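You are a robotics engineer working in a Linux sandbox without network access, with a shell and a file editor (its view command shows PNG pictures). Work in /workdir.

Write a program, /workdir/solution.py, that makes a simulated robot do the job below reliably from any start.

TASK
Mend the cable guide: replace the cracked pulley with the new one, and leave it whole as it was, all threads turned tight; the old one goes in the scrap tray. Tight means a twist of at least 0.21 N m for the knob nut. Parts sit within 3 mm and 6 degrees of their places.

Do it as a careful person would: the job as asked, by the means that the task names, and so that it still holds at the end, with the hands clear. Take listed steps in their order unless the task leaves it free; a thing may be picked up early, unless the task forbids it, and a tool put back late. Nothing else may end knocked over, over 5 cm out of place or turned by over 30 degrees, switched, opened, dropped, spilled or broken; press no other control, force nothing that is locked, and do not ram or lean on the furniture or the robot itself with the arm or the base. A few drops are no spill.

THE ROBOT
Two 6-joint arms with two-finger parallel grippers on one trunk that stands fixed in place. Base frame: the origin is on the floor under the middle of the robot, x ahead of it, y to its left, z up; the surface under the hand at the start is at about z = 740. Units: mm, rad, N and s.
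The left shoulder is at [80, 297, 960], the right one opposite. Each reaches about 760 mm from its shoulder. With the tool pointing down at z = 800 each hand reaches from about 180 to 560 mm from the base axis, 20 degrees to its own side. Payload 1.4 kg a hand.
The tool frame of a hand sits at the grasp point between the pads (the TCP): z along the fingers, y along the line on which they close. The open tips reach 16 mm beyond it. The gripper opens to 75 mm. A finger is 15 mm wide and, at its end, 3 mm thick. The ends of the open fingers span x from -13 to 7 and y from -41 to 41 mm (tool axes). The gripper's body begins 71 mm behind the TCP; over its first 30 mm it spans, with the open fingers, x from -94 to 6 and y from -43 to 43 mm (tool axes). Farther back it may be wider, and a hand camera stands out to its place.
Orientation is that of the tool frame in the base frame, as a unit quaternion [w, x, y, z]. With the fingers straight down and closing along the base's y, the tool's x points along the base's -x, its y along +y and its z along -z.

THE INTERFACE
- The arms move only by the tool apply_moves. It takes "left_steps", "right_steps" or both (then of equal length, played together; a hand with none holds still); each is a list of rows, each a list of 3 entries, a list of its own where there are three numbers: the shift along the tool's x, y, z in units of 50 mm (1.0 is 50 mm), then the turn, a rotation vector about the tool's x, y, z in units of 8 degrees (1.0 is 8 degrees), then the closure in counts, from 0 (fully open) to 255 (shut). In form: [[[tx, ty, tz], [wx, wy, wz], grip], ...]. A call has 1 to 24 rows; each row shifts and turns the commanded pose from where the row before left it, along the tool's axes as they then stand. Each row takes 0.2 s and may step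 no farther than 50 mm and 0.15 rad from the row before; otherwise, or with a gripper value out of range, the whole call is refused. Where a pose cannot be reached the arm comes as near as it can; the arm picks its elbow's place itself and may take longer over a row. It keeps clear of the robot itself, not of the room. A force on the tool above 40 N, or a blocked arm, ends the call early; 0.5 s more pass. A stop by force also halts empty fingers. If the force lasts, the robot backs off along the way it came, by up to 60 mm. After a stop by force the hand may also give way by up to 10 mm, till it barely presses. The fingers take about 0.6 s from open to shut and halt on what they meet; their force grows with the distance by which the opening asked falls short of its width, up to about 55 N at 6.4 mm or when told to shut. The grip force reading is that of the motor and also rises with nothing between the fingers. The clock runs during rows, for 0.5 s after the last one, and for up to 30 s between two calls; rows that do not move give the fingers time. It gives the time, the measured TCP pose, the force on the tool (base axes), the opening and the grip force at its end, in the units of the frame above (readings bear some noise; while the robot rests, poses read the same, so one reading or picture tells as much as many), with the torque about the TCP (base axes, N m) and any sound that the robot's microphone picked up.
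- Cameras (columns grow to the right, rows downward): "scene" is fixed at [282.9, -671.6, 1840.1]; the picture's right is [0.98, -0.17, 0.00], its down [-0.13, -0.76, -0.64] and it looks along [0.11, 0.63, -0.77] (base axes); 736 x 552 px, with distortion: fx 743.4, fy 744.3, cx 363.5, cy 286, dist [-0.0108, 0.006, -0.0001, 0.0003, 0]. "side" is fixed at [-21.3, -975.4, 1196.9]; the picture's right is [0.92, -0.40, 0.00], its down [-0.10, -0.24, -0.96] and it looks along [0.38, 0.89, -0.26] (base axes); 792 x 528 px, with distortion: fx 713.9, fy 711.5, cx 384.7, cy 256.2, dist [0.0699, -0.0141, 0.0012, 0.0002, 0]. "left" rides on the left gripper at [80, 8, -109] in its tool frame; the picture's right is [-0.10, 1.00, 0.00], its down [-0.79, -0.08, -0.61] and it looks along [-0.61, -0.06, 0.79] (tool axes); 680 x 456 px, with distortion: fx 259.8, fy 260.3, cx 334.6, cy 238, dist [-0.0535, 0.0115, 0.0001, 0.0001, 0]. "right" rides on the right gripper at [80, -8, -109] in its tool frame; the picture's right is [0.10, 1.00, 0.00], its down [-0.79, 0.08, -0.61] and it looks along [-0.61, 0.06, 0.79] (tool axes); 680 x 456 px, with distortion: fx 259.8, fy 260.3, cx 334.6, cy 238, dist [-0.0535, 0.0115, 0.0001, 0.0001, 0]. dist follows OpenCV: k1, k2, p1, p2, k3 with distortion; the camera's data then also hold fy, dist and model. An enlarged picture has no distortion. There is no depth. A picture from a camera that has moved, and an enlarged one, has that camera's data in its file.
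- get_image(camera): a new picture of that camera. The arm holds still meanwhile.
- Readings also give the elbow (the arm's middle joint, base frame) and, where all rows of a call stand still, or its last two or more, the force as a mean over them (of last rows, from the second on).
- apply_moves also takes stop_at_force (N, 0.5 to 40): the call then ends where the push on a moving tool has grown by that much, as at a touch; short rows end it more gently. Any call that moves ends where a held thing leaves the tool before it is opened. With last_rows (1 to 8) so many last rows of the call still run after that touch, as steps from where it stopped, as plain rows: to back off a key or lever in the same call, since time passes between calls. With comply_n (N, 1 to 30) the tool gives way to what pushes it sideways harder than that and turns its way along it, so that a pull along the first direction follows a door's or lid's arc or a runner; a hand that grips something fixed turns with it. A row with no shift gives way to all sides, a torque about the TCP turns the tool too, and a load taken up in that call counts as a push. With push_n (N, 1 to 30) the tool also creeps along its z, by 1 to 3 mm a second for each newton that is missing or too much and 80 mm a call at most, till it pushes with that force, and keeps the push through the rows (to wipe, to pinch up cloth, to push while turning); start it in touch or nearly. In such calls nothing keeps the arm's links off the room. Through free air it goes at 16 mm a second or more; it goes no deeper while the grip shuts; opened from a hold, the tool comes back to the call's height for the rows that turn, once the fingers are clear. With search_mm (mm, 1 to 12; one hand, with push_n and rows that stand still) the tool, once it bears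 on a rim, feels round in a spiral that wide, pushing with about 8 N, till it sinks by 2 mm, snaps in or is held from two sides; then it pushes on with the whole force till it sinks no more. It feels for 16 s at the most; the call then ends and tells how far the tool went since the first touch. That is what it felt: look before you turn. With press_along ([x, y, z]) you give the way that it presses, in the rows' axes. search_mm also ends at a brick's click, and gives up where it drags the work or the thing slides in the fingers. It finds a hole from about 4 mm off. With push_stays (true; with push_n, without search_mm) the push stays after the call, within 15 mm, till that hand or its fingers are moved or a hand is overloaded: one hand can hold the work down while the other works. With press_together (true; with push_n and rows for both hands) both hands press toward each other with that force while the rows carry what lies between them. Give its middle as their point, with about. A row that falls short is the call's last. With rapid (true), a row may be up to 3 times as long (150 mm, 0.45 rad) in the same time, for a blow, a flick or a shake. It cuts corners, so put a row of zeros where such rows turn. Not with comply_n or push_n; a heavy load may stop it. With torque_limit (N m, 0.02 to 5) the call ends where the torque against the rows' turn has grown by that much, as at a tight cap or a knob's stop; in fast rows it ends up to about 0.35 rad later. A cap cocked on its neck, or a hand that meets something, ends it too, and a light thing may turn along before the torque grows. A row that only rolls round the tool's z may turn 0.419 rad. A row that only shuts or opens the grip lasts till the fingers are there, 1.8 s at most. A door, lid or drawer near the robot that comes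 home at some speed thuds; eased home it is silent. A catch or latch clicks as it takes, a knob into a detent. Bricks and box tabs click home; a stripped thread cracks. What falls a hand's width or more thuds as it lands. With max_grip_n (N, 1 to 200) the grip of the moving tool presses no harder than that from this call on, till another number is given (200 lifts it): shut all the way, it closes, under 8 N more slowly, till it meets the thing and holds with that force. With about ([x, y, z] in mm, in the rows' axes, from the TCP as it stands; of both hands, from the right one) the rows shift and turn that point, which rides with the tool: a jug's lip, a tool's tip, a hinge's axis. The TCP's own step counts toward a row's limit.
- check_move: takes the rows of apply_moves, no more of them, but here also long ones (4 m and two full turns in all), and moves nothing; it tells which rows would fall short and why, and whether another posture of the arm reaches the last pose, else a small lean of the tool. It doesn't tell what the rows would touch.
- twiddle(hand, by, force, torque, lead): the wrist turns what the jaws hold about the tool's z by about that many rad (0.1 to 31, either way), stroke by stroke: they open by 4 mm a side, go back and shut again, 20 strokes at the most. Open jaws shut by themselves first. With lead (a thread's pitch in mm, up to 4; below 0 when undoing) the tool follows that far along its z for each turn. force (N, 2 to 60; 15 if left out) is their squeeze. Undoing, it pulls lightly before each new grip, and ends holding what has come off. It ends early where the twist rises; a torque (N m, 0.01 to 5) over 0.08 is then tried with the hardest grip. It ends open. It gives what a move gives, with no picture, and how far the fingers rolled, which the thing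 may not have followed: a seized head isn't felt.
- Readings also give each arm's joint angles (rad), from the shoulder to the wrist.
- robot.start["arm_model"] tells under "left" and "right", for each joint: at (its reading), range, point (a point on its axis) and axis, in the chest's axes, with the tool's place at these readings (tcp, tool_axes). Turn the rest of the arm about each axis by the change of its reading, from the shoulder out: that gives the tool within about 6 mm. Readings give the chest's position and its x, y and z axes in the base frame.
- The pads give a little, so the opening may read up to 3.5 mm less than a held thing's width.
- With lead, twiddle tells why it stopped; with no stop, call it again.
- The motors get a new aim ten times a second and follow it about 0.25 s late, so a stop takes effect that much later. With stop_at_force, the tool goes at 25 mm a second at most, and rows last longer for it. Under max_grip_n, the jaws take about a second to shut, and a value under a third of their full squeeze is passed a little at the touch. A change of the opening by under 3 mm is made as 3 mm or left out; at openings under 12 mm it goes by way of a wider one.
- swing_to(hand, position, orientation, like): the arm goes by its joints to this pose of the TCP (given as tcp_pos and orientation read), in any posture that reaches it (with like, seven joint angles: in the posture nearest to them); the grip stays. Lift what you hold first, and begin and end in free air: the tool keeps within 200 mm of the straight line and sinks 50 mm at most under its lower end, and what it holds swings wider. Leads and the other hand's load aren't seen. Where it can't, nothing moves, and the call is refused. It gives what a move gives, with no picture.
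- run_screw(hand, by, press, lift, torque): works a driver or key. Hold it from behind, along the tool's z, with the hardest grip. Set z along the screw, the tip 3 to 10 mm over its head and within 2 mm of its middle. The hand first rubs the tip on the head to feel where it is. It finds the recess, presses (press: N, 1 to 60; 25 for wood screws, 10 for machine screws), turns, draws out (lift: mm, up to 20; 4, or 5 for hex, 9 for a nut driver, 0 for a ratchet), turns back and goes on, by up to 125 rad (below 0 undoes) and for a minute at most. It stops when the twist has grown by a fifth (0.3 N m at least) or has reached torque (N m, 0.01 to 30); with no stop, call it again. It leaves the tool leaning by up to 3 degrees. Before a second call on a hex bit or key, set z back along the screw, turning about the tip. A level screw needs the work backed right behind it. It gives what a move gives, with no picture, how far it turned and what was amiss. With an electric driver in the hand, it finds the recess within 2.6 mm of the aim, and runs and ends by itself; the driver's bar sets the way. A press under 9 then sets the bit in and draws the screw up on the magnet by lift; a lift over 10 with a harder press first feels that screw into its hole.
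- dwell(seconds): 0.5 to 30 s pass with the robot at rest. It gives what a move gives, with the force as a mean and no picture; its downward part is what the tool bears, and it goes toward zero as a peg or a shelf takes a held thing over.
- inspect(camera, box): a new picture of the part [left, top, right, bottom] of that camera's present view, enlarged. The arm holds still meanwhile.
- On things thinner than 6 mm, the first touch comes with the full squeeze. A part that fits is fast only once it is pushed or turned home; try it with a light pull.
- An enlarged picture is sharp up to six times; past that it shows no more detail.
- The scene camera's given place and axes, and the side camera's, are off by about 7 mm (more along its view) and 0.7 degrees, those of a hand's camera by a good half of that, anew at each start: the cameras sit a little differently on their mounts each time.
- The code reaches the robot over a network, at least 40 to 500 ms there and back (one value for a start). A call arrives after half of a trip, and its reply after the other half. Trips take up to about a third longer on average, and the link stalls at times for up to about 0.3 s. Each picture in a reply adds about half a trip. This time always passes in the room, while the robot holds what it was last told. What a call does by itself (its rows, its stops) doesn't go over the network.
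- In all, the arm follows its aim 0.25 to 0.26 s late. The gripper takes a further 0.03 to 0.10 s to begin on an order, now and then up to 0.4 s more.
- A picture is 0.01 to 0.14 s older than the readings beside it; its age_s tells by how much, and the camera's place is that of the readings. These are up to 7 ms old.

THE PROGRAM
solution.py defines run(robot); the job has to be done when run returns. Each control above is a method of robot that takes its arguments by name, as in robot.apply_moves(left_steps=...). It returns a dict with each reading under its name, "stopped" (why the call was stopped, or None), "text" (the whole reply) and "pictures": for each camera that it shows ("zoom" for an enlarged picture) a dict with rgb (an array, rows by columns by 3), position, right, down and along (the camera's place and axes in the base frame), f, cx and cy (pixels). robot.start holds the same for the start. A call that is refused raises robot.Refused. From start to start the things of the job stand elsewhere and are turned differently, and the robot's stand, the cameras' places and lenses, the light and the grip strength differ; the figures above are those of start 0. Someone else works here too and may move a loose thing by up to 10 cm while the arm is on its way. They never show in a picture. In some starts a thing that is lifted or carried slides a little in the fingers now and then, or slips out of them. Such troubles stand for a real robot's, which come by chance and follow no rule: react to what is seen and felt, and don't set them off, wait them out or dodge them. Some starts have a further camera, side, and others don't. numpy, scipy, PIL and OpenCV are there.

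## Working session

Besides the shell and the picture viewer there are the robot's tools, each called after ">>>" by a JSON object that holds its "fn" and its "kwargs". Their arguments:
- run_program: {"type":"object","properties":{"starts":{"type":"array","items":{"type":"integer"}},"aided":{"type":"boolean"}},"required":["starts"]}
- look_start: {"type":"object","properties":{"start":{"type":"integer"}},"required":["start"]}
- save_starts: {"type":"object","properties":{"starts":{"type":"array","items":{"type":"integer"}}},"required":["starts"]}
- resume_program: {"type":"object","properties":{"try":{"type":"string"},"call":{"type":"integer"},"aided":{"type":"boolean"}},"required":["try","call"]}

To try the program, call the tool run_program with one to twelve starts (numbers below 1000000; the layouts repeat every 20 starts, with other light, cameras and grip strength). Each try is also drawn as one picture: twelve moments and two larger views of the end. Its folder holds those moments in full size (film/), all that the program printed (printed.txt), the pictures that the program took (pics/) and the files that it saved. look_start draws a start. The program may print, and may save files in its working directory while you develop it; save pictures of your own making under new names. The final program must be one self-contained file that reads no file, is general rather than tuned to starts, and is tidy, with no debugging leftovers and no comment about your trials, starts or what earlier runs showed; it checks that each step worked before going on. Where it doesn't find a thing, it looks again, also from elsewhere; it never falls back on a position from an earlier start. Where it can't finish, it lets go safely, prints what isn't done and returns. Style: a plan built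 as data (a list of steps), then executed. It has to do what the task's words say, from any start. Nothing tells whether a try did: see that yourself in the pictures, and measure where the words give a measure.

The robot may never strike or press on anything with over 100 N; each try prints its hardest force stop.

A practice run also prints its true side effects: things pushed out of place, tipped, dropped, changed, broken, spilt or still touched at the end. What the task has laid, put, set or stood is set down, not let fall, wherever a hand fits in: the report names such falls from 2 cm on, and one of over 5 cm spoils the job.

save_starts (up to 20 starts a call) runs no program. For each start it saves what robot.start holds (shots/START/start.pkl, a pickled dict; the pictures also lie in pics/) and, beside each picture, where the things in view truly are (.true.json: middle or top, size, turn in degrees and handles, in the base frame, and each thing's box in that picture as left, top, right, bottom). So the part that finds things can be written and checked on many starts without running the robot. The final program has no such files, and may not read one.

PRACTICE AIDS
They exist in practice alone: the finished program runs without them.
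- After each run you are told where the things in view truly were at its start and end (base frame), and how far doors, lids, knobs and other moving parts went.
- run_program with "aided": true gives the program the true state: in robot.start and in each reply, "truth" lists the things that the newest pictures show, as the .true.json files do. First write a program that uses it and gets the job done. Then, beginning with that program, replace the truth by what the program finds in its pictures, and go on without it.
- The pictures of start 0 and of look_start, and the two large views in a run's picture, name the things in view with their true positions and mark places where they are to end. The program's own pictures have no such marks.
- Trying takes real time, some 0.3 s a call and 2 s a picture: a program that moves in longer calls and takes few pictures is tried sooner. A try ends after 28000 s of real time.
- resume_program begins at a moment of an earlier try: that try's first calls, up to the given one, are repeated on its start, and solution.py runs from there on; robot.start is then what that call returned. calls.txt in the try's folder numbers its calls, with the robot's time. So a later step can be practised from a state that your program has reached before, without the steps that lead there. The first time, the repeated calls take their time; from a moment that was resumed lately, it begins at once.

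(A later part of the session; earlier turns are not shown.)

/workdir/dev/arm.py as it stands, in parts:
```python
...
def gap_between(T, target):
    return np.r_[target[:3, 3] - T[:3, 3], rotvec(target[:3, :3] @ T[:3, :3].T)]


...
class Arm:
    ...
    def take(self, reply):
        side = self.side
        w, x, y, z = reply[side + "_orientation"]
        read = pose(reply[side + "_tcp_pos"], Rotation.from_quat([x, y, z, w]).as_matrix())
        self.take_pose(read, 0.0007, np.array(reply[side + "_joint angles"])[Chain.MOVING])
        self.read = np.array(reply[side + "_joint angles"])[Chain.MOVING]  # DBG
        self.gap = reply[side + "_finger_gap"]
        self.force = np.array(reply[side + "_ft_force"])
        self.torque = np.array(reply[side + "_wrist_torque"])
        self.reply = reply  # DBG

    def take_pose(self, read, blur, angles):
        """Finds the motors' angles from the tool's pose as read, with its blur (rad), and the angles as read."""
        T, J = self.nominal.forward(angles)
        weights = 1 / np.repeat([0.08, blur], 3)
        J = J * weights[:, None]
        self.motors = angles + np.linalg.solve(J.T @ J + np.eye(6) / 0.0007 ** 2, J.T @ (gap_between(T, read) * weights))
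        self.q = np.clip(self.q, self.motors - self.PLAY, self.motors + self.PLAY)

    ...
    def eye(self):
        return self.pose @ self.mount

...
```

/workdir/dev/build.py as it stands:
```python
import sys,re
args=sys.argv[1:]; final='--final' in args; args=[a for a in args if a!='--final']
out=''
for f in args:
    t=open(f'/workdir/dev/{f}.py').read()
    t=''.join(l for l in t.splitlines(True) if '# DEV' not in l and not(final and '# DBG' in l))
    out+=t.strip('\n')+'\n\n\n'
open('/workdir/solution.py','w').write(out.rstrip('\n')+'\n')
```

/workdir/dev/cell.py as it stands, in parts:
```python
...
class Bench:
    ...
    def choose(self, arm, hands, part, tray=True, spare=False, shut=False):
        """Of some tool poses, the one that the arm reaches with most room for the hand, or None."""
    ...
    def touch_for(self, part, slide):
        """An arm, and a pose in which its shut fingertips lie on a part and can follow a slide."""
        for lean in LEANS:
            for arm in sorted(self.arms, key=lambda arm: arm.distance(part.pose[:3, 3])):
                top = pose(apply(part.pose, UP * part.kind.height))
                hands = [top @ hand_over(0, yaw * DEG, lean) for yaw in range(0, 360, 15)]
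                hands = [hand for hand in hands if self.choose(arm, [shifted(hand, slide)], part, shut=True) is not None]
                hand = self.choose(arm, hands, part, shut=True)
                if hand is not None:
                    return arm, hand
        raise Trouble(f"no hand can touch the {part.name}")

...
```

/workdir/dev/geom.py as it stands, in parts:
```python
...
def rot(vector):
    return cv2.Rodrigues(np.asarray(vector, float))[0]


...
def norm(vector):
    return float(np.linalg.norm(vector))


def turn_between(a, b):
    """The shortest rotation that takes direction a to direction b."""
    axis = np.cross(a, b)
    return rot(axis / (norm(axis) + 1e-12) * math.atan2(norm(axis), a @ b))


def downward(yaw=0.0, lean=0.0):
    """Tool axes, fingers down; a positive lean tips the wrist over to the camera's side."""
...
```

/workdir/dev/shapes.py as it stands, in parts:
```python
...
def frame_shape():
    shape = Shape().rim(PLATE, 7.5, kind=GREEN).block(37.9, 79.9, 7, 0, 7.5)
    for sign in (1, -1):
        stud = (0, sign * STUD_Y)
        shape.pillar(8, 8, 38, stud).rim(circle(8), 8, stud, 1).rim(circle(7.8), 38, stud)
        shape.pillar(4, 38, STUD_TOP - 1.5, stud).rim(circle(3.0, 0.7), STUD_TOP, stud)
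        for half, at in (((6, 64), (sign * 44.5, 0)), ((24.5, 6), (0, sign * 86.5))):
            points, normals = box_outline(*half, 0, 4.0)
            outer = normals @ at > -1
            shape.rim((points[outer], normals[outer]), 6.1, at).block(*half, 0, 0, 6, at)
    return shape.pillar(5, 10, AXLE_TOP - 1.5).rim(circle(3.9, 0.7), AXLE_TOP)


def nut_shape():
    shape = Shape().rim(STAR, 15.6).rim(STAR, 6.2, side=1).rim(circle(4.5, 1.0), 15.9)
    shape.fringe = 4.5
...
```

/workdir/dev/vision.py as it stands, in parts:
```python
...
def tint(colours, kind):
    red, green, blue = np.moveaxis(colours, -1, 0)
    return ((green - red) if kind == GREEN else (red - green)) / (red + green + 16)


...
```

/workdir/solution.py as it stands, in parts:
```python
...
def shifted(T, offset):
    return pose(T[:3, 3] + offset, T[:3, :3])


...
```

```bash
cd /workdir && sed -n 381,720p dev/job.py
```

```text
            raise Trouble(f"the {arm.side} hand has no room to turn the {nut.name}")
        return ends

    def over_nut(self, nut, rise, heading):
        return pose((self.guide @ nut.seat)[:3, 3]) @ hand_over(NUT.tip + rise, heading)

    def round_nut(self, nut, rises, headings):
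        """Poses that turn the hand about a nut's stud, from one rise and heading to another."""
        count = int(abs(headings[1] - headings[0]) / 0.3) + 1
        stages = zip(*(np.linspace(*ends, count + 1)[1:] for ends in (rises, headings)))
        return [self.over_nut(nut, *stage) for stage in stages]

    def turn(self, arm, nut, rises, headings, spin=1.6):
        arm.glide(*self.round_nut(nut, rises, headings), spin=spin, rapid=spin > 0.7, learn=False)

    def turn_back(self, arm, nut, rise, headings):
        """Takes the open hand back for a new stroke, with the fingertips well over the bar."""
        over = rise + 8 * (rise < 4)
        if over > rise:
            arm.glide(self.over_nut(nut, over, headings[0]), speed=30)
        arm.glide(*self.round_nut(nut, (over, over), headings), self.over_nut(nut, rise, headings[1]),
                  speed=30, spin=1.6, rapid=True)

    def reach_nut(self, arm, nut, heading):
        """Brings the open fingers down round a nut on its stud; gives the nut's rise."""
        self.engage(arm)
        arm.grip(50)
        self.travel(arm, self.over_nut(nut, 40, heading))
        self.look_for_sure(arm)
        rise = self.gauge(arm, nut, (0, THREAD / 2, THREAD))
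        if rise is None:
            raise Missing(nut)
        arm.glide(self.over_nut(nut, rise, heading), speed=40)
        self.look(arm)
        return rise

    def grip_nut(self, arm, nut, rise, heading, force):
        arm.settle(self.over_nut(nut, rise, heading), 1.5, 1.5, 2 * DEG, tries=2)
        self.clamp(arm, nut, force)

    def comes_off(self, arm, nut):
        """Pulls lightly on the gripped nut; tells whether it slides up its stud."""
        self.clamp(arm, nut, CARRY_N)
        start = arm.pose
        arm.glide(raised(start, 7), speed=10, learn=False)
        note('  pull', gap_between(arm.pose, raised(start, 7))[:3].round(1), arm.force, truth_of(arm, nut, self.guide))  # DBG
        pulled = arm.pose[2, 3] - start[2, 3]
        if self.look(arm) and (self.gauge(arm, nut, (THREAD, THREAD + 3, THREAD + 6)) or 0) > THREAD + 1.5:
            return True
        arm.glide(raised(arm.pose, -pulled), speed=10, learn=False)
        return False

    def pull_tight(self, arm, nut, rise, heading, last):
        """Turns the gripped nut on in small steps, feeling the twist; tells whether it came tight."""
        twists = [0.3]
        while heading > last + DEG:
            step = min(np.interp(twists[-1], (0.2, 0.3), (14, 4)) * DEG, heading - last)
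            self.turn(arm, nut, (rise, rise), (heading, heading - step), spin=0.5)
            heading -= step
            twists.append(float(-arm.torque @ arm.pose[:3, 2]))
            note('  twist %.0f %.2f' % (heading / DEG, twists[-1]), arm.gap, arm.force, truth_of(arm, nut, self.guide))  # DBG
            if twists[-1] > TIGHT_NM and twists[-2] > TIGHT_NM - 0.15:
                return True
        return False

    def tip(self, arm, nut, heading, leans, height):
        """Pinches a nut across, tips it forward and lets it go with the pads at a height; gives their place."""
        back, forward = leans
        self.travel(arm, pinch(flat(*apply(nut.pose, UP * 10) + UP * 45, heading), LEAN))
        self.look(arm)
        if not self.locate(arm, nut):
            raise Missing(nut)
        middle = flat(*apply(nut.pose, UP * 10), heading)
        pivot = raised(middle, BOARD_Z + height - middle[2, 3])
        arm.glide(pinch(raised(middle, 25), back), speed=40)
        self.look(arm)
        arm.glide(pinch(middle, back), speed=20)
        arm.settle(pinch(middle, back), 1.5, 1.0, 2 * DEG)
        self.clamp(arm, nut, CARRY_N)
        note('  pinched', gap_between(arm.pose, pinch(middle, back))[:3].round(1), arm.gap, arm.force)  # DBG
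        arm.glide(*(pinch(raised(pivot, 14), lean) for lean in leans), speed=30)
        self.look(arm)
        arm.glide(pinch(pivot, forward), speed=15)
        arm.settle(pinch(pivot, forward), 4.0, 1.5, 3 * DEG, tries=2)
        note('  tipped', gap_between(arm.pose, pinch(pivot, forward))[:3].round(1), arm.gap, arm.force)  # DBG
        arm.grip(nut.kind.width + 18)
        arm.glide(*(pinch(raised(pivot, 45), lean) for lean in (forward, LEAN)), speed=40)
        return pivot

    def turn_over(self, nut):
        """Stands an overturned nut on its boss again: tips it onto its edge, and from there once more."""
        arm, place, leans = self.tipping_site(nut)
        note('  site', arm.side, (inv(self.guide) @ place)[:2, 3].round(), round(yaw_of(place) / DEG), leans / DEG)  # DBG
        self.take(arm, nut)
        self.put(arm, place)
        nut.lost = True
        pivot = self.tip(arm, nut, yaw_of(place), leans, 16)
        nut.kind, nut.pose = NUT, pivot @ pose((6, 0, -2), rot((0, -90 * DEG, 0)))
        nut.pose = raised(self.tip(arm, nut, yaw_of(place), leans, 13), -13)
        if not self.locate(arm, nut, 20, nut.postures) or nut.kind is OVERTURNED:
            raise Missing(nut)
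        nut.lost = False

    # ------------------------------------------------------------ steps

    def find_guide(self):
        """Finds the guide and measures an arm against it."""
        for arm in self.arms:
            arm.calibrated = False
        for place in self.guide_sightings():
            self.set_guide(place)
            try:
                return self.engage(self.nearest_arm(place))
            except Trouble:
                continue
        raise Trouble("the guide cannot be found")

    def find(self, name):
        self.search(self.parts[name])

    def unscrew(self, name):
        """Turns a nut off its thread and lifts it from the stud."""
        nut = self.parts[name]
        arm = self.fitter(nut)
        if arm.load is nut or not nut.seated:
            return
        first, last = self.stroke_ends(arm, nut)
        lead = PITCH * (last - first) / (2 * math.pi)
        run = self.reach_nut(arm, nut, first)
        if run > THREAD - 0.5:
            if self.comes_off(arm, nut):
                return self.lift(arm, nut)
            arm.grip(50)
        for stroke in range(int(2 * THREAD / lead) + 2):
            rise, risen = min(run, THREAD), min(run + lead, THREAD + 0.5)
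            self.grip_nut(arm, nut, rise, first, HARDEST_N if run < lead else TURN_N)
            self.turn(arm, nut, (rise, risen), (first, last))
            run += lead
            note('  stroke', stroke, 'run %.1f' % run, arm.gap, arm.torque, truth_of(arm, nut, self.guide))  # DBG
            if run > THREAD + 0.7 and self.comes_off(arm, nut):
                return self.lift(arm, nut)
            arm.grip(50)
            self.turn_back(arm, nut, risen, (last, first))
            if stroke % 3 == 2:
                self.look(arm)
                seen = self.gauge(arm, nut, (risen,))
                if seen is not None and seen < THREAD - 1:
                    run = seen
        raise Trouble(f"the {name} does not come off")

    def set_aside(self, name):
        """Takes a part off the guide and sets it down beside it."""
        part = self.parts[name]
        arm = self.fitter(part)
        if part.kind is NUT:
            self.unscrew(name)
        self.take(arm, part)
        self.put_by(arm, arm)

    def scrap(self, name):
        """Lays a part in the scrap tray."""
        part = self.parts[name]
        if self.is_scrapped(part):
            return
        arm = self.nearest_arm(self.tray)
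        self.take(arm, part)
        for _ in range(2):
            self.travel(arm, raised(self.needed(self.release_for(arm, raised(self.tray, 4)), part), 41))
            if not self.sight_tray(arm, self.tray, 110):
                self.search_tray()
        self.put(arm, raised(self.tray, 4))
        if not self.is_scrapped(part):
            raise Trouble(f"the {name} is not in the tray")

    def mount(self, name):
        """Slides a part onto its peg."""
        part = self.parts[name]
        arm = self.fitter(part)
        bottom = THREAD if part.kind is NUT else 0.0
        if arm.load is not part and part.seated:
            height = self.on_peg(part)
            if height is None:
                raise Missing(part)
            if height < bottom + 1.5:
                return
        self.take(arm, part)
        if not self.held_squarely(arm):
            self.put_by(arm, arm)
            self.pick(arm, part)
        self.slide_on(arm, bottom)
        self.let_go(arm)
        part.seated, part.pose = True, raised(self.guide @ part.seat, bottom)
        arm.glide(raised(arm.pose, 30), speed=40)
        self.look(arm)
        height = self.gauge(arm, part, (bottom, bottom + 4))
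        if height is None or height > bottom + 1.5:
            raise Trouble(f"the {name} is not on its seat")

    def tighten(self, name):
        """Runs a nut down its thread with a light grip, then pulls it tight."""
        nut = self.parts[name]
        arm = self.fitter(nut)
        if not nut.seated:
            self.mount(name)
        last, first = self.stroke_ends(arm, nut)
        lead = PITCH * (first - last) / (2 * math.pi)
        rise = self.reach_nut(arm, nut, first)
        for stroke in range(int(2 * THREAD / lead) + 4):
            tight = False
            if rise > lead + 0.7:
                self.grip_nut(arm, nut, rise, first, SPIN_N)
                self.turn(arm, nut, (rise, rise - lead - 0.5), (first, last))
            else:
                self.grip_nut(arm, nut, rise, first, HARDEST_N)
                tight = self.pull_tight(arm, nut, max(rise - lead, 0), first, last)
            note('  stroke', stroke, 'rise %.1f' % rise, arm.gap, arm.torque, truth_of(arm, nut, self.guide))  # DBG
            rise = max(rise - lead, 0)
            arm.grip(50)
            if tight:
                break
            self.turn_back(arm, nut, rise, (last, first))
            if stroke % 3 == 2 or rise < 3 * lead:
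                self.look(arm)
                rise = self.gauge(arm, nut, (rise, min(rise + 2.5, THREAD))) or rise
        else:
            raise Trouble(f"the {name} does not come tight")
        arm.glide(raised(arm.pose, 30), speed=40)
        self.look(arm)
        rise = self.gauge(arm, nut, (0, THREAD / 2, THREAD))
        if rise is None or rise > 1.5:
            raise Trouble(f"the {name} binds before it is down on the bar")

    def withdraw(self):
        for arm in self.arms:
            self.rest(arm)

    # ------------------------------------------------------------ running the plan

    def back_off(self):
        """Takes the working hand straight up, open unless it still carries something."""
        for arm in self.arms:
            if arm.load:
                arm.grip(0, max_grip_n=CARRY_N)
            if arm.emptied:
                self.unload(arm).lost = True
            if not arm.resting:
                if not arm.load:
                    arm.grip(min(max(arm.gap + 16, 50), 75))
                arm.glide(aloft(arm.pose), speed=40, learn=False)
                arm.renew_aim()

    def recover(self, trouble):
        """Backs off, finds again whatever has been lost, and lays it so that it can be taken."""
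        if isinstance(trouble, Missing):
            trouble.part.lost = True
        self.back_off()
        if isinstance(trouble, Astray):
            self.find_guide()
        if isinstance(trouble, Cramped) and trouble.part.pose is not None and not trouble.part.seated:
            self.drag(trouble.part)
        for part in self.parts.values():
            if part.lost:
                self.search(part)
                part.lost = False
            if part.kind is OVERTURNED:
                self.turn_over(part)

    def attempt(self, step):
        """Does a step, beginning it anew after trouble; tells whether it is done."""
        action, *names = step
        trouble = None
        for _ in range(ATTEMPTS):
            try:
                if trouble:
                    self.recover(trouble)
                getattr(self, action)(*names)
                return True
            except (Trouble, self.robot.Refused) as error:
                print(f"{' '.join(step)}: {error}")
                note('  TROUBLE', error)  # DBG
                trouble = error
        return False

    def empty_hands(self):
        """Sets down whatever is held: on a free spot, or else on what lies under it."""
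        self.back_off()
        for arm in self.arms:
            if arm.load:
                try:
                    self.put_by(arm, arm)
                except Trouble:
                    self.lower_load(arm)

    def lower_load(self, arm):
        if arm.load:
            with suppress(Stopped):
                arm.glide(raised(arm.pose, BOARD_Z - (arm.pose @ arm.load.grasp)[2, 3]), speed=20, stop_at_force=15)
            self.let_go(arm)
        self.back_off()


PLAN = [
    ("find_guide",),
    ("find", "new pulley"),
    ("search_tray",),
    ("unscrew", "left nut"),
    ("set_aside", "left nut"),
    ("unscrew", "right nut"),
    ("set_aside", "right nut"),
    ("set_aside", "cover bar"),
    ("set_aside", "collar"),
    ("scrap", "cracked pulley"),
    ("mount", "new pulley"),
    ("mount", "collar"),
    ("mount", "cover bar"),
    ("mount", "left nut"),
    ("tighten", "left nut"),
    ("mount", "right nut"),
    ("tighten", "right nut"),
    ("withdraw",),
]


def run(robot):
    job = Job(robot)
    for index, step in enumerate(PLAN):
        if not job.attempt(step):
            job.attempt(("empty_hands",))
            job.attempt(("withdraw",))
            print("Not done:", "; ".join(" ".join(step) for step in PLAN[index:]))
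            return
    print("The guide is mended and the cracked pulley is in the scrap tray.")
```

```bash
cd /workdir && echo '{}' > dev/cfg.json && mkdir -p dev/bak3 && cp dev/{geom,vision,shapes,arm,cell,job}.py dev/bak3/ && python3 - <<'E'
import re
p='dev/shapes.py'; t=open(p).read(); t=t.replace("AXLE_TOP)\n\n\n\ndef leanings","AXLE_TOP)\n\n\ndef leanings"); open(p,'w').write(t)
E
python3 dev/build.py --final geom vision shapes arm cell job && python3 -c "import solution" && wc solution.py && awk 'length>120{print FILENAME":"FNR": "length}' solution.py; grep -nE "note\(|record\(|truth|seen_colour|DBG|DEV|open\(|pickle|json" solution.py; python3 -m pyflakes solution.py 2>&1 | head; python3 -m pycodestyle --max-line-length=120 solution.py 2>&1 | head; head -20 solution.py; cat dev/devmain.py
```

```text
 1966 11117 91243 solution.py
solution.py:691: 121
solution.py:1252: 121
python3.13: No module named pyflakes
python3.13: No module named pycodestyle
import copy
import math
from collections import namedtuple
from contextlib import suppress

import cv2
import numpy as np
from scipy.spatial.transform import Rotation

# ---------------------------------------------------------------- geometry

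DEG = math.pi / 180
UP = np.array([0.0, 0.0, 1.0])


def rot(vector):
    return cv2.Rodrigues(np.asarray(vector, float))[0]


def rotvec(matrix):
import pickle,time,os,json,traceback
np.set_printoptions(precision=2,suppress=True,linewidth=200)
class Proxy:
    def __init__(s,r): s.r=r; s.start=r.start; s.Refused=r.Refused; s.n=0; s.last=r.start; s._tray=None
    def __getattr__(s,n):
        def f(**k):
            s.n+=1; o=getattr(s.r,n)(**k); s.last=o
            if o.get('stopped'): note('  !!',n,o['stopped'])
            if n=='apply_moves':
                with open('texts.txt','a') as ft: print('==',s.n,{a:(b if not a.endswith('steps') else len(b)) for a,b in k.items()},o.get('text'),file=ft)
            for l in o.get('text','').splitlines():
                if any(w in l.lower() for w in('sound','thud','crack ','cracks','click','heard')): note('  ##',l[:200])
            for th in o.get('truth') or []:
                if th['name']=='scrap tray' and 'centre' in th:
                    if getattr(s,'_tray',None)!=th['centre']: note('  (tray)',th['centre'],th['yaw'])
                    s._tray=th['centre']
            return o
        return f
PROXY=None; RECORDS=[]; LOG=None
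def note(*a):
    if LOG: print('%4d %4.0f'%(PROXY.n,PROXY.last.get('time_s',0)),*a,file=LOG,flush=True)
def shape_name(sh):
    if isinstance(sh,Fingers): return sh.gap
    for k,v in dict(FRAME=FRAME,TRAY=TRAY,FIXTURES=FIXTURES,BODY=BODY,NUT=NUT.shape,OVERTURNED=OVERTURNED.shape,BAR=BAR.shape,COLLAR=COLLAR.shape,PULLEY=PULLEY.shape).items():
        if v is sh: return k
def record(tag,view,shape,fit,covers):
    if LOG:
        with open('records.pkl','ab') as f: pickle.dump(dict(n=PROXY.n,tag=tag,shape=shape_name(shape),pose=fit.pose,score=fit.score,count=fit.count,covers=[(shape_name(s),T) for s,T in covers],view=view.pose,truth=PROXY.last.get('truth')),f)
def truth_of(arm,part,G):
    T=PROXY.last.get('truth') or []
    c=(G@part.seat)[:3,3]; key='nut' if 'nut' in part.name else part.name
    L=[t for t in T if key in t['name'] and 'centre' in t]
    if not L: return ''
    t=min(L,key=lambda t:norm(np.array(t['centre'])-c)); f=[t for t in T if 'frame' in t['name']]
    return '%s %s %s'%(t['centre'],t['yaw'],t['tilt'])+(' F %s %s'%(f[0]['centre'],f[0]['tilt']) if f else '')
class Pk(pickle.Pickler):
    def persistent_id(s,o):
        if o is PROXY: return ('proxy',)
        if isinstance(o,type) and globals().get(o.__name__) is o and o.__name__ in('Job','Arm','Chain','View','Part'): return ('g',o.__name__)
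        for k in('NUT','BAR','COLLAR','PULLEY','OVERTURNED'):
            if o is globals()[k]: return ('g',k)
class Up(pickle.Unpickler):
    def persistent_load(s,p): return PROXY if p[0]=='proxy' else globals()[p[1]]
def key_of(r): return '%.2f'%r['time_s']+str(np.round(r['left_tcp_pos'],0))+str(np.round(r['right_tcp_pos'],0))
def run(robot):
    global PROXY,LOG
    import glob
    PROXY=Proxy(robot); LOG=open('log.txt','w'); t0=time.time()
    cfg=json.load(open('/workdir/dev/cfg.json'))
    if cfg.get('exec'): exec(open(cfg['exec']).read(),globals())
    if robot.start['time_s']>1:
        here=np.r_[robot.start['left_tcp_pos'],robot.start['right_tcp_pos']]
        best=min(((norm(np.array(json.load(open(f))[0])-here),f) for pat in cfg['states'] for f in glob.glob('/workdir/runs/'+pat+'.json')))
        job,first,PROXY.n=Up(open(best[1][:-5]+'.pkl','rb')).load(); note('resumed',best)
        first=cfg.get('first',first)
        for p in job.parts.values(): p.postures=Part('',NUT if 'nut' in p.name else p.kind,(0,0,0),(0,0),0).postures
        if cfg.get('lost'):
            PROXY.n=cfg.get('n',PROXY.n); p=job.parts[cfg['lost']]
            for a in job.arms:
                a.take(robot.start); a.q=a.motors.copy(); a.closure=round(255*(1-a.gap/75)); a.resting=a.pose[2,3]>980; a.load=None; a.renew_aim()
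            a=[a for a in job.arms if not a.resting][0]
            p.pose=flat(*a.pose[:2,3],BOARD_Z); p.grasp=None; p.seated=False; p.lost=True
            job.recover_first=lambda: job.recover(Trouble()); job.attempt(('recover_first',)); del job.recover_first
    else: job,first=Job(PROXY),0
    def save(i):
        Pk(open('state%02d.pkl'%i,'wb')).dump((job,i,PROXY.n))
        json.dump([[*map(float,np.r_[job.arms[0].nominal.forward(job.arms[0].motors)[0][:3,3],job.arms[1].nominal.forward(job.arms[1].motors)[0][:3,3]])],PROXY.n],open('state%02d.json'%i,'w'))
    try:
        for i in range(first,min(len(PLAN),cfg.get('stop',99))):
            save(i)
            note('STEP',i,*PLAN[i],'wall %.0f'%(time.time()-t0))
            if not job.attempt(PLAN[i]):
                note('GIVE UP'); print('FAILED',PLAN[i]); job.attempt(('empty_hands',)); job.attempt(('withdraw',)); break
        save(i+1); note('END')
    except Exception as e:
        note(traceback.format_exc()); print('FAILED',PLAN[i],repr(e))
    print('wall %.0f'%(time.time()-t0))
```

```bash
cd /workdir && python3 - <<'E'
import sys; sys.path.insert(0,'dev')
def sub(p,a,b):
    t=open(p).read(); assert t.count(a)==1,(p,a,t.count(a)); open(p,'w').write(t.replace(a,b))
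sub('dev/arm.py',"""        self.motors = angles + np.linalg.solve(J.T @ J + np.eye(6) / 0.0007 ** 2, J.T @ (gap_between(T, read) * weights))
""","""        miss = gap_between(T, read) * weights
        self.motors = angles + np.linalg.solve(J.T @ J + np.eye(6) / 0.0007 ** 2, J.T @ miss)
""")
sub('dev/cell.py',"""                hands = [hand for hand in hands if self.choose(arm, [shifted(hand, slide)], part, shut=True) is not None]
""","""                hands = [hand for hand in hands
                         if self.choose(arm, [shifted(hand, slide)], part, shut=True) is not None]
""")
E
python3 dev/build.py --final geom vision shapes arm cell job && python3 -c "import solution" && awk 'length>120{print FILENAME":"FNR": "length}' solution.py
cat > dev/lint.py <<'E'
import ast,builtins,collections,re
src=open('/workdir/solution.py').read(); tree=ast.parse(src)
loads=collections.Counter(); attrs=collections.Counter()
for n in ast.walk(tree):
    if isinstance(n,ast.Name) and isinstance(n.ctx,ast.Load): loads[n.id]+=1
    if isinstance(n,ast.Attribute) and isinstance(n.ctx,ast.Load): attrs[n.attr]+=1
strs={n.value for n in ast.walk(tree) if isinstance(n,ast.Constant) and isinstance(n.value,str)}
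glob=set()
for n in tree.body:
    if isinstance(n,(ast.FunctionDef,ast.ClassDef)): glob.add(n.name)
    elif isinstance(n,ast.Assign):
        for t in n.targets:
            for m in ast.walk(t):
                if isinstance(m,ast.Name): glob.add(m.id)
    elif isinstance(n,(ast.Import,ast.ImportFrom)):
        for a in n.names: glob.add(a.asname or a.name)
for g in sorted(glob):
    if not loads[g]: print('unused global',g)
for c in tree.body:
    if isinstance(c,ast.ClassDef):
        for f in c.body:
            if isinstance(f,ast.FunctionDef) and not attrs[f.name] and f.name not in strs and not f.name.startswith('__'): print('unused method',c.name,f.name)
            if isinstance(f,ast.Assign):
                for t in f.targets:
                    if not attrs[t.id]: print('unused const',t.id)
for n in ast.walk(tree):
    if isinstance(n,ast.Attribute) and isinstance(n.ctx,ast.Store) and not attrs[n.attr]: print('attr never read',n.attr,n.lineno)
for f in ast.walk(tree):
    if isinstance(f,ast.FunctionDef):
        st={};ld=set()
        for m in ast.walk(f):
            if isinstance(m,ast.Name):
                (st.setdefault(m.id,m.lineno) if isinstance(m.ctx,ast.Store) else ld.add(m.id))
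            if isinstance(m,ast.arg): st.setdefault(m.arg,m.lineno)
            if isinstance(m,ast.FunctionDef) and m is not f: st.setdefault(m.name,m.lineno)
            if isinstance(m,ast.ExceptHandler) and m.name: st.setdefault(m.name,m.lineno)
        for k,l in st.items():
            if k not in ld and k not in('_','self'): print('unused local',f.name,k,l)
        if f in tree.body or any(f in c.body for c in tree.body if isinstance(c,ast.ClassDef)):
            for k in ld:
                if k not in st and k not in glob and not hasattr(builtins,k): print('UNDEFINED',f.name,k)
E
python3 dev/lint.py; grep -n "#" solution.py | grep -v -- "-----" 
```

```text
unused global turn_between
attr never read force 683
unused local tint blue 327
87:ANY, GREEN, RED = 0, 1, 2  # the kind of contrast that an edge is known by
135:        self.fringe = 0.0  # how far the part may stand out beyond its blocks
353:COARSE, FINE = 2.0, 5.0  # pixels to the millimetre
471:BOARD_Z = 753.0  # the parts board's top, near enough: the cameras measure from the guide itself
556:# outline: of the top face; width: between the fingers; tip: the fingertips' height over the part's
557:# foot; period: the turn that leaves it looking the same (0 for any); peg: the top of what it goes on
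570:# how a part that has fallen may lie: on the board, the plate or the table, or with one side on the fence;
571:# a nut also on its boss and two lobes, or upside down
654:    SLACK = np.array([1.5, 0.8, 0.6, 0.9, 0.9, 0.6]) / 1000  # the doubt that a joint's move adds
655:    DRIFT = np.repeat([0.35, 0.0012, 0.05, 0.0002], 3)  # the doubt that 30 mm of travel add
657:    BENT = 0.5  # the elbow's least angle: it is straight at 0.24
672:        self.wood = None  # the board's colour, as this camera shows it
900:LEAN = 11 * DEG  # puts the wrist right over the fingertips, so that the hand can turn on the spot
901:LEANS = (LEAN, *np.array([20, 0, 32, -12, 44, -25]) * DEG)  # for cramped places, the handiest first
902:TIPPINGS = np.array([(44, -42), (44, -32), (32, -44)]) * DEG  # the leans between which a nut is tipped over
903:TRAVEL_Z = BOARD_Z + 105  # the tool's height on its way from place to place
904:CLEARANCE = 13.0  # between what is carried and what it passes
905:EASY_REACH = 490.0  # from an arm's foot: farther out it is nearly stretched, and moves coarsely
906:CLOSE_X = 260.0  # nearer to the robot than this, its own body is in the hand's way
948:        self.colour = colour  # brightness and blueness, as logarithms of their ratios to the wood's
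950:        self.seated = seated  # on its peg
952:        self.pose = None  # in the base frame, while it rests somewhere
953:        self.grasp = None  # in the tool's axes, while it is held
1035:            if FIXTURES.distance(apply(inv(self.guide), face[None, :3, 3]), 10)[0] > 0:  # not on the leaflet
1281:PITCH = 1.25  # the studs' thread, mm a turn
1282:THREAD = 7.5  # how far a nut runs on it
1283:CARRY_N, TURN_N, SPIN_N, HARDEST_N = 40, 25, 12, 200  # grips
1284:TIGHT_NM = 0.50  # the wrist's reading for a tight nut: up to 0.16 N m of it is the wrist's own friction
1286:PROBES = ((0, 0), (0, 0), (1, 0), (-1, 0), (0, 1), (0, -1), (2, 0), (-2, 0))  # where a peg is felt for (mm)
1288:            (-70, 400), (-70, -400), (80, 400), (80, -400))  # the places searched round, in the guide's axes
```

```bash
cd /workdir && grep -l turn_between dev/*.py; python3 - <<'E'
def sub(p,a,b):
    t=open(p).read(); assert t.count(a)==1,(p,a,t.count(a)); open(p,'w').write(t.replace(a,b))
sub('dev/geom.py','''def turn_between(a, b):
    """The shortest rotation that takes direction a to direction b."""
    axis = np.cross(a, b)
    return rot(axis / (norm(axis) + 1e-12) * math.atan2(norm(axis), a @ b))


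''','')
sub('dev/arm.py','''self.force = np.array(reply[side + "_ft_force"])\n''','''self.force = np.array(reply[side + "_ft_force"])  # DBG\n''')
sub('dev/vision.py','''    red, green, blue = np.moveaxis(colours, -1, 0)\n''','''    red, green, _ = np.moveaxis(colours, -1, 0)\n''')
E
python3 dev/build.py --final geom vision shapes arm cell job && python3 -c "import solution" && python3 dev/lint.py; cp solution.py dev/final_v1.py
```

```text
dev/geom.py
```

>>> {"fn": "run_program", "kwargs": {"starts": [60,61,62,63,64,65,66,67,68,69,70,71]}}

```text
start 60: the program ran to its end; ended at 1442 s after 656 calls; force stops 0; side effects: none; picture: runs/031_start60/film.png
truly, at the start (base frame, mm): new pulley middle [546.0, 449.0, 762.0], turned 58.0 degrees; cover bar middle [482.0, 115.0, 795.0], turned -90.0 degrees; knob nut middle [482.0, 171.0, 807.0], turned -90.0 degrees; knob nut middle [482.0, 59.0, 807.0], turned -90.0 degrees; cracked pulley middle [482.0, 115.0, 772.0], turned -90.0 degrees; guide scrap top [522.0, -165.0, 757.0], turned -90.0 degrees; guide parts board middle [452.0, 115.0, 751.0], turned -90.0 degrees; guide frame middle [482.0, 115.0, 785.0], turned -90.0 degrees; scrap tray middle [522.0, -165.0, 768.0], turned -90.0 degrees; guide leaflet middle [691.0, 115.0, 873.0], turned -90.0 degrees
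truly, at the end (base frame, mm): new pulley middle [482.0, 115.0, 772.0], turned -24.0 degrees; cover bar middle [482.0, 116.0, 795.0], turned -90.0 degrees; knob nut middle [483.0, 171.0, 807.0], turned 51.0 degrees; knob nut middle [482.0, 59.0, 807.0], turned 50.0 degrees; cracked pulley middle [519.0, -167.0, 766.0], turned -101.0 degrees; guide scrap top [522.0, -165.0, 757.0], turned -90.0 degrees; scrap tray middle [522.0, -165.0, 768.0], turned -90.0 degrees; guide parts board middle [452.0, 115.0, 751.0], turned -90.0 degrees; guide frame middle [482.0, 115.0, 785.0], turned -91.0 degrees
The guide is mended and the cracked pulley is in the scrap tray.

start 61: the program ran to its end; ended at 1328 s after 647 calls; force stops 0; side effects: none; picture: runs/031_start61/film.png
truly, at the start (base frame, mm): new pulley middle [294.0, 207.0, 762.0], turned -54.0 degrees; cover bar middle [332.0, -85.0, 795.0], turned -90.0 degrees; knob nut middle [332.0, -29.0, 807.0], turned -90.0 degrees; knob nut middle [332.0, -141.0, 807.0], turned -90.0 degrees; cracked pulley middle [332.0, -85.0, 772.0], turned -90.0 degrees; guide scrap top [372.0, -365.0, 757.0], turned -90.0 degrees; scrap tray middle [372.0, -365.0, 768.0], turned -90.0 degrees; guide frame middle [332.0, -85.0, 785.0], turned -90.0 degrees; guide parts board middle [302.0, -85.0, 751.0], turned -90.0 degrees; guide leaflet middle [541.0, -85.0, 873.0], turned -90.0 degrees
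truly, at the end (base frame, mm): new pulley middle [332.0, -86.0, 772.0], turned -96.0 degrees; cover bar middle [332.0, -86.0, 795.0], turned -91.0 degrees; knob nut middle [333.0, -29.0, 807.0], turned 52.0 degrees; knob nut middle [331.0, -141.0, 807.0], turned 43.0 degrees; cracked pulley middle [371.0, -360.0, 766.0], turned -159.0 degrees; guide scrap top [373.0, -360.0, 757.0], turned -90.0 degrees; scrap tray middle [373.0, -360.0, 768.0], turned -90.0 degrees; guide frame middle [332.0, -85.0, 785.0], turned -91.0 degrees; guide parts board middle [302.0, -85.0, 751.0], turned -90.0 degrees; guide leaflet middle [541.0, -85.0, 873.0], turned -90.0 degrees
The guide is mended and the cracked pulley is in the scrap tray.

start 62: the program ran to its end; ended at 1473 s after 672 calls; force stops 0; side effects: none; picture: runs/031_start62/film.png
truly, at the start (base frame, mm): new pulley middle [403.0, 382.0, 762.0], turned -56.0 degrees; cover bar middle [382.0, 115.0, 795.0], turned -90.0 degrees; knob nut middle [382.0, 171.0, 807.0], turned -90.0 degrees; knob nut middle [382.0, 59.0, 807.0], turned -90.0 degrees; cracked pulley middle [382.0, 115.0, 772.0], turned -90.0 degrees; guide scrap top [422.0, -165.0, 757.0], turned -90.0 degrees; guide frame middle [382.0, 115.0, 785.0], turned -90.0 degrees; guide parts board middle [352.0, 115.0, 751.0], turned -90.0 degrees; scrap tray middle [422.0, -165.0, 768.0], turned -90.0 degrees; guide leaflet middle [591.0, 115.0, 873.0], turned -90.0 degrees
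truly, at the end (base frame, mm): new pulley middle [382.0, 115.0, 772.0], turned -138.0 degrees; cover bar middle [382.0, 115.0, 795.0], turned -90.0 degrees; knob nut middle [383.0, 171.0, 807.0], turned 55.0 degrees; knob nut middle [382.0, 59.0, 807.0], turned 37.0 degrees; cracked pulley middle [420.0, -165.0, 766.0], turned 150.0 degrees; guide scrap top [422.0, -165.0, 757.0], turned -90.0 degrees; scrap tray middle [422.0, -165.0, 768.0], turned -90.0 degrees; guide parts board middle [352.0, 115.0, 751.0], turned -90.0 degrees; guide frame middle [382.0, 115.0, 785.0], turned -91.0 degrees; guide leaflet middle [591.0, 115.0, 873.0], turned -90.0 degrees
scrap cracked pulley: the cracked pulley is not where it was
The guide is mended and the cracked pulley is in the scrap tray.

start 63: the program ran to its end; ended at 1403 s after 670 calls; force stops 0; side effects: none; picture: runs/031_start63/film.png
truly, at the start (base frame, mm): new pulley middle [387.0, 324.0, 762.0], turned -89.0 degrees; cover bar middle [432.0, 15.0, 795.0], turned -90.0 degrees; knob nut middle [432.0, 71.0, 807.0], turned -90.0 degrees; knob nut middle [432.0, -41.0, 807.0], turned -90.0 degrees; cracked pulley middle [432.0, 15.0, 772.0], turned -90.0 degrees; guide scrap top [472.0, -265.0, 757.0], turned -90.0 degrees; guide parts board middle [402.0, 15.0, 751.0], turned -90.0 degrees; guide frame middle [432.0, 15.0, 785.0], turned -90.0 degrees; scrap tray middle [472.0, -265.0, 768.0], turned -90.0 degrees; guide leaflet middle [647.0, 29.0, 873.0], turned -89.0 degrees
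truly, at the end (base frame, mm): new pulley middle [432.0, 15.0, 772.0], turned -161.0 degrees; cover bar middle [433.0, 15.0, 795.0], turned -90.0 degrees; knob nut middle [433.0, 71.0, 807.0], turned 39.0 degrees; knob nut middle [432.0, -41.0, 807.0], turned 55.0 degrees; cracked pulley middle [469.0, -266.0, 766.0], turned -137.0 degrees; guide scrap top [472.0, -265.0, 757.0], turned -90.0 degrees; scrap tray middle [472.0, -265.0, 768.0], turned -90.0 degrees; guide parts board middle [402.0, 15.0, 751.0], turned -90.0 degrees; guide frame middle [432.0, 15.0, 785.0], turned -91.0 degrees
The guide is mended and the cracked pulley is in the scrap tray.

start 64: the program ran to its end; ended at 1536 s after 639 calls; force stops 0; side effects: none; picture: runs/031_start64/film.png
truly, at the start (base frame, mm): new pulley middle [461.0, 334.0, 762.0], turned 151.0 degrees; cover bar middle [382.0, 65.0, 795.0], turned -90.0 degrees; knob nut middle [382.0, 121.0, 807.0], turned -90.0 degrees; knob nut middle [382.0, 9.0, 807.0], turned -90.0 degrees; cracked pulley middle [382.0, 65.0, 772.0], turned -90.0 degrees; guide scrap top [422.0, -215.0, 757.0], turned -90.0 degrees; scrap tray middle [422.0, -215.0, 768.0], turned -90.0 degrees; guide frame middle [382.0, 65.0, 785.0], turned -90.0 degrees; guide parts board middle [352.0, 65.0, 751.0], turned -90.0 degrees; guide leaflet middle [595.0, 49.0, 873.0], turned -91.0 degrees
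truly, at the end (base frame, mm): new pulley middle [382.0, 65.0, 772.0], turned 90.0 degrees; cover bar middle [383.0, 65.0, 795.0], turned -90.0 degrees; knob nut middle [383.0, 121.0, 807.0], turned 37.0 degrees; knob nut middle [381.0, 9.0, 807.0], turned 38.0 degrees; cracked pulley middle [419.0, -218.0, 766.0], turned -138.0 degrees; guide scrap top [423.0, -219.0, 757.0], turned -90.0 degrees; scrap tray middle [423.0, -219.0, 768.0], turned -90.0 degrees; guide frame middle [382.0, 65.0, 785.0], turned -91.0 degrees; guide parts board middle [352.0, 65.0, 751.0], turned -90.0 degrees
The guide is mended and the cracked pulley is in the scrap tray.

start 65: the program ran to its end; ended at 1390 s after 661 calls; force stops 0; side effects: none; picture: runs/031_start65/film.png
truly, at the start (base frame, mm): new pulley middle [479.0, 297.0, 762.0], turned -179.0 degrees; cover bar middle [382.0, 15.0, 795.0], turned -90.0 degrees; knob nut middle [382.0, 71.0, 807.0], turned -90.0 degrees; knob nut middle [382.0, -41.0, 807.0], turned -90.0 degrees; cracked pulley middle [382.0, 15.0, 772.0], turned -90.0 degrees; guide scrap top [422.0, -265.0, 757.0], turned -90.0 degrees; guide frame middle [382.0, 15.0, 785.0], turned -90.0 degrees; guide parts board middle [352.0, 15.0, 751.0], turned -90.0 degrees; scrap tray middle [422.0, -265.0, 768.0], turned -90.0 degrees; guide leaflet middle [594.0, -2.0, 873.0], turned -90.0 degrees
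truly, at the end (base frame, mm): new pulley middle [382.0, 15.0, 772.0], turned 123.0 degrees; cover bar middle [382.0, 16.0, 795.0], turned -90.0 degrees; knob nut middle [383.0, 71.0, 807.0], turned 41.0 degrees; knob nut middle [381.0, -41.0, 807.0], turned 41.0 degrees; cracked pulley middle [421.0, -264.0, 766.0], turned -149.0 degrees; guide scrap top [422.0, -265.0, 757.0], turned -90.0 degrees; scrap tray middle [422.0, -265.0, 768.0], turned -90.0 degrees; guide parts board middle [352.0, 15.0, 751.0], turned -90.0 degrees; guide frame middle [382.0, 15.0, 785.0], turned -91.0 degrees
mount right nut: the right nut is not where it was
The guide is mended and the cracked pulley is in the scrap tray.

start 66: the program ran to its end; ended at 1305 s after 653 calls; force stops 0; side effects: none; picture: runs/031_start66/film.png
truly, at the start (base frame, mm): new pulley middle [494.0, 302.0, 762.0], turned -81.0 degrees; bronze collar middle [432.0, -35.0, 786.0], turned -90.0 degrees; cover bar middle [432.0, -35.0, 795.0], turned -90.0 degrees; knob nut middle [432.0, 21.0, 807.0], turned -90.0 degrees; knob nut middle [432.0, -91.0, 807.0], turned -90.0 degrees; cracked pulley middle [432.0, -35.0, 772.0], turned -90.0 degrees; guide scrap top [472.0, -315.0, 757.0], turned -90.0 degrees; guide parts board middle [402.0, -35.0, 751.0], turned -90.0 degrees; guide frame middle [432.0, -35.0, 785.0], turned -90.0 degrees; scrap tray middle [472.0, -315.0, 768.0], turned -90.0 degrees; guide leaflet middle [641.0, -35.0, 873.0], turned -90.0 degrees
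truly, at the end (base frame, mm): new pulley middle [432.0, -35.0, 772.0], turned -110.0 degrees; bronze collar middle [432.0, -35.0, 786.0], turned -90.0 degrees; cover bar middle [433.0, -35.0, 795.0], turned -91.0 degrees; knob nut middle [433.0, 21.0, 807.0], turned 47.0 degrees; knob nut middle [432.0, -91.0, 807.0], turned 44.0 degrees; cracked pulley middle [467.0, -315.0, 766.0], turned -160.0 degrees; guide scrap top [472.0, -315.0, 757.0], turned -90.0 degrees; scrap tray middle [472.0, -315.0, 768.0], turned -90.0 degrees; guide parts board middle [402.0, -35.0, 751.0], turned -90.0 degrees; guide frame middle [432.0, -35.0, 785.0], turned -91.0 degrees
The guide is mended and the cracked pulley is in the scrap tray.

start 67: the program ran to its end; ended at 1429 s after 645 calls; force stops 0; side effects: none; picture: runs/031_start67/film.png
truly, at the start (base frame, mm): new pulley middle [287.0, 364.0, 762.0], turned 12.0 degrees; cover bar middle [332.0, 65.0, 795.0], turned -90.0 degrees; knob nut middle [332.0, 121.0, 807.0], turned -90.0 degrees; knob nut middle [332.0, 9.0, 807.0], turned -90.0 degrees; cracked pulley middle [332.0, 65.0, 772.0], turned -90.0 degrees; guide scrap top [372.0, -215.0, 757.0], turned -90.0 degrees; guide frame middle [332.0, 65.0, 785.0], turned -90.0 degrees; guide parts board middle [302.0, 65.0, 751.0], turned -90.0 degrees; scrap tray middle [372.0, -215.0, 768.0], turned -90.0 degrees; guide leaflet middle [541.0, 65.0, 873.0], turned -90.0 degrees
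truly, at the end (base frame, mm): new pulley middle [332.0, 65.0, 772.0], turned -107.0 degrees; cover bar middle [332.0, 65.0, 795.0], turned -90.0 degrees; knob nut middle [333.0, 121.0, 807.0], turned 47.0 degrees; knob nut middle [331.0, 9.0, 807.0], turned 44.0 degrees; cracked pulley middle [367.0, -218.0, 766.0], turned -129.0 degrees; guide scrap top [372.0, -215.0, 757.0], turned -90.0 degrees; scrap tray middle [372.0, -215.0, 768.0], turned -90.0 degrees; guide frame middle [332.0, 65.0, 785.0], turned -91.0 degrees; guide parts board middle [302.0, 65.0, 751.0], turned -90.0 degrees; guide leaflet middle [541.0, 65.0, 873.0], turned -90.0 degrees
mount collar: the collar is not where it was
The guide is mended and the cracked pulley is in the scrap tray.

start 68: the program ran to its end; ended at 1449 s after 679 calls; force stops 0; side effects: none; picture: runs/031_start68/film.png
truly, at the start (base frame, mm): new pulley middle [469.0, 392.0, 749.0], turned -125.0 degrees; cover bar middle [432.0, 15.0, 795.0], turned -90.0 degrees; knob nut middle [432.0, 71.0, 807.0], turned -90.0 degrees; knob nut middle [432.0, -41.0, 807.0], turned -90.0 degrees; cracked pulley middle [432.0, 15.0, 772.0], turned -90.0 degrees; guide scrap top [472.0, -265.0, 757.0], turned -90.0 degrees; guide parts board middle [402.0, 15.0, 751.0], turned -90.0 degrees; guide frame middle [432.0, 15.0, 785.0], turned -90.0 degrees; scrap tray middle [472.0, -265.0, 768.0], turned -90.0 degrees; guide leaflet middle [643.0, 22.0, 873.0], turned -90.0 degrees
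truly, at the end (base frame, mm): new pulley middle [432.0, 15.0, 772.0], turned 104.0 degrees; cover bar middle [433.0, 16.0, 795.0], turned -91.0 degrees; knob nut middle [433.0, 71.0, 807.0], turned 50.0 degrees; knob nut middle [432.0, -41.0, 807.0], turned 39.0 degrees; cracked pulley middle [470.0, -272.0, 766.0], turned -140.0 degrees; guide scrap top [473.0, -272.0, 757.0], turned -90.0 degrees; scrap tray middle [473.0, -272.0, 768.0], turned -90.0 degrees; guide parts board middle [402.0, 15.0, 751.0], turned -90.0 degrees; guide frame middle [432.0, 15.0, 785.0], turned -91.0 degrees
The guide is mended and the cracked pulley is in the scrap tray.

start 69: the program ran to its end; ended at 1251 s after 621 calls; force stops 0; side effects: none; picture: runs/031_start69/film.png
truly, at the start (base frame, mm): new pulley middle [352.0, 393.0, 749.0], turned -33.0 degrees; cover bar middle [332.0, 15.0, 795.0], turned -90.0 degrees; knob nut middle [332.0, 71.0, 807.0], turned -90.0 degrees; knob nut middle [332.0, -41.0, 807.0], turned -90.0 degrees; cracked pulley middle [332.0, 15.0, 772.0], turned -90.0 degrees; guide scrap top [372.0, -265.0, 757.0], turned -90.0 degrees; guide frame middle [332.0, 15.0, 785.0], turned -90.0 degrees; guide parts board middle [302.0, 15.0, 751.0], turned -90.0 degrees; scrap tray middle [372.0, -265.0, 768.0], turned -90.0 degrees; guide leaflet middle [543.0, 24.0, 873.0], turned -90.0 degrees
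truly, at the end (base frame, mm): new pulley middle [332.0, 15.0, 772.0], turned -164.0 degrees; cover bar middle [333.0, 15.0, 795.0], turned -91.0 degrees; knob nut middle [333.0, 71.0, 807.0], turned -116.0 degrees; knob nut middle [331.0, -41.0, 807.0], turned 43.0 degrees; cracked pulley middle [369.0, -264.0, 766.0], turned -149.0 degrees; guide scrap top [372.0, -265.0, 757.0], turned -90.0 degrees; scrap tray middle [372.0, -265.0, 768.0], turned -90.0 degrees; guide frame middle [332.0, 15.0, 785.0], turned -91.0 degrees; guide parts board middle [302.0, 15.0, 751.0], turned -90.0 degrees
The guide is mended and the cracked pulley is in the scrap tray.

start 70: the program ran to its end; ended at 1414 s after 637 calls; force stops 0; side effects: none; picture: runs/031_start70/film.png
truly, at the start (base frame, mm): new pulley middle [422.0, 315.0, 762.0], turned 99.0 degrees; cover bar middle [382.0, 65.0, 795.0], turned -90.0 degrees; knob nut middle [382.0, 121.0, 807.0], turned -90.0 degrees; knob nut middle [382.0, 9.0, 807.0], turned -90.0 degrees; cracked pulley middle [382.0, 65.0, 772.0], turned -90.0 degrees; guide scrap top [422.0, -215.0, 757.0], turned -90.0 degrees; guide frame middle [382.0, 65.0, 785.0], turned -90.0 degrees; guide parts board middle [352.0, 65.0, 751.0], turned -90.0 degrees; scrap tray middle [422.0, -215.0, 768.0], turned -90.0 degrees; guide leaflet middle [591.0, 65.0, 873.0], turned -90.0 degrees
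truly, at the end (base frame, mm): new pulley middle [382.0, 65.0, 772.0], turned 37.0 degrees; cover bar middle [383.0, 65.0, 795.0], turned -90.0 degrees; knob nut middle [383.0, 121.0, 807.0], turned 55.0 degrees; knob nut middle [382.0, 9.0, 807.0], turned 42.0 degrees; cracked pulley middle [420.0, -218.0, 766.0], turned -139.0 degrees; guide scrap top [422.0, -215.0, 757.0], turned -90.0 degrees; scrap tray middle [422.0, -215.0, 768.0], turned -90.0 degrees; guide frame middle [382.0, 65.0, 785.0], turned -91.0 degrees; guide parts board middle [352.0, 65.0, 751.0], turned -90.0 degrees
The guide is mended and the cracked pulley is in the scrap tray.

start 71: the program ran to its end; ended at 1332 s after 669 calls; force stops 0; side effects: none; picture: runs/031_start71/film.png
truly, at the start (base frame, mm): new pulley middle [436.0, 256.0, 762.0], turned 124.0 degrees; cover bar middle [432.0, -85.0, 795.0], turned -90.0 degrees; knob nut middle [432.0, -29.0, 807.0], turned -90.0 degrees; knob nut middle [432.0, -141.0, 807.0], turned -90.0 degrees; cracked pulley middle [432.0, -85.0, 772.0], turned -90.0 degrees; guide scrap top [472.0, -365.0, 757.0], turned -90.0 degrees; guide frame middle [432.0, -85.0, 785.0], turned -90.0 degrees; guide parts board middle [402.0, -85.0, 751.0], turned -90.0 degrees; scrap tray middle [472.0, -365.0, 768.0], turned -90.0 degrees; guide leaflet middle [641.0, -85.0, 873.0], turned -90.0 degrees
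truly, at the end (base frame, mm): new pulley middle [432.0, -84.0, 772.0], turned 93.0 degrees; cover bar middle [432.0, -85.0, 795.0], turned -91.0 degrees; knob nut middle [433.0, -28.0, 807.0], turned 34.0 degrees; knob nut middle [431.0, -140.0, 807.0], turned 37.0 degrees; cracked pulley middle [466.0, -368.0, 766.0], turned -158.0 degrees; guide scrap top [472.0, -365.0, 757.0], turned -90.0 degrees; scrap tray middle [472.0, -365.0, 768.0], turned -90.0 degrees; guide parts board middle [402.0, -85.0, 751.0], turned -90.0 degrees; guide frame middle [432.0, -84.0, 785.0], turned -91.0 degrees
mount collar: the collar is not where it was
The guide is mended and the cracked pulley is in the scrap tray.
```

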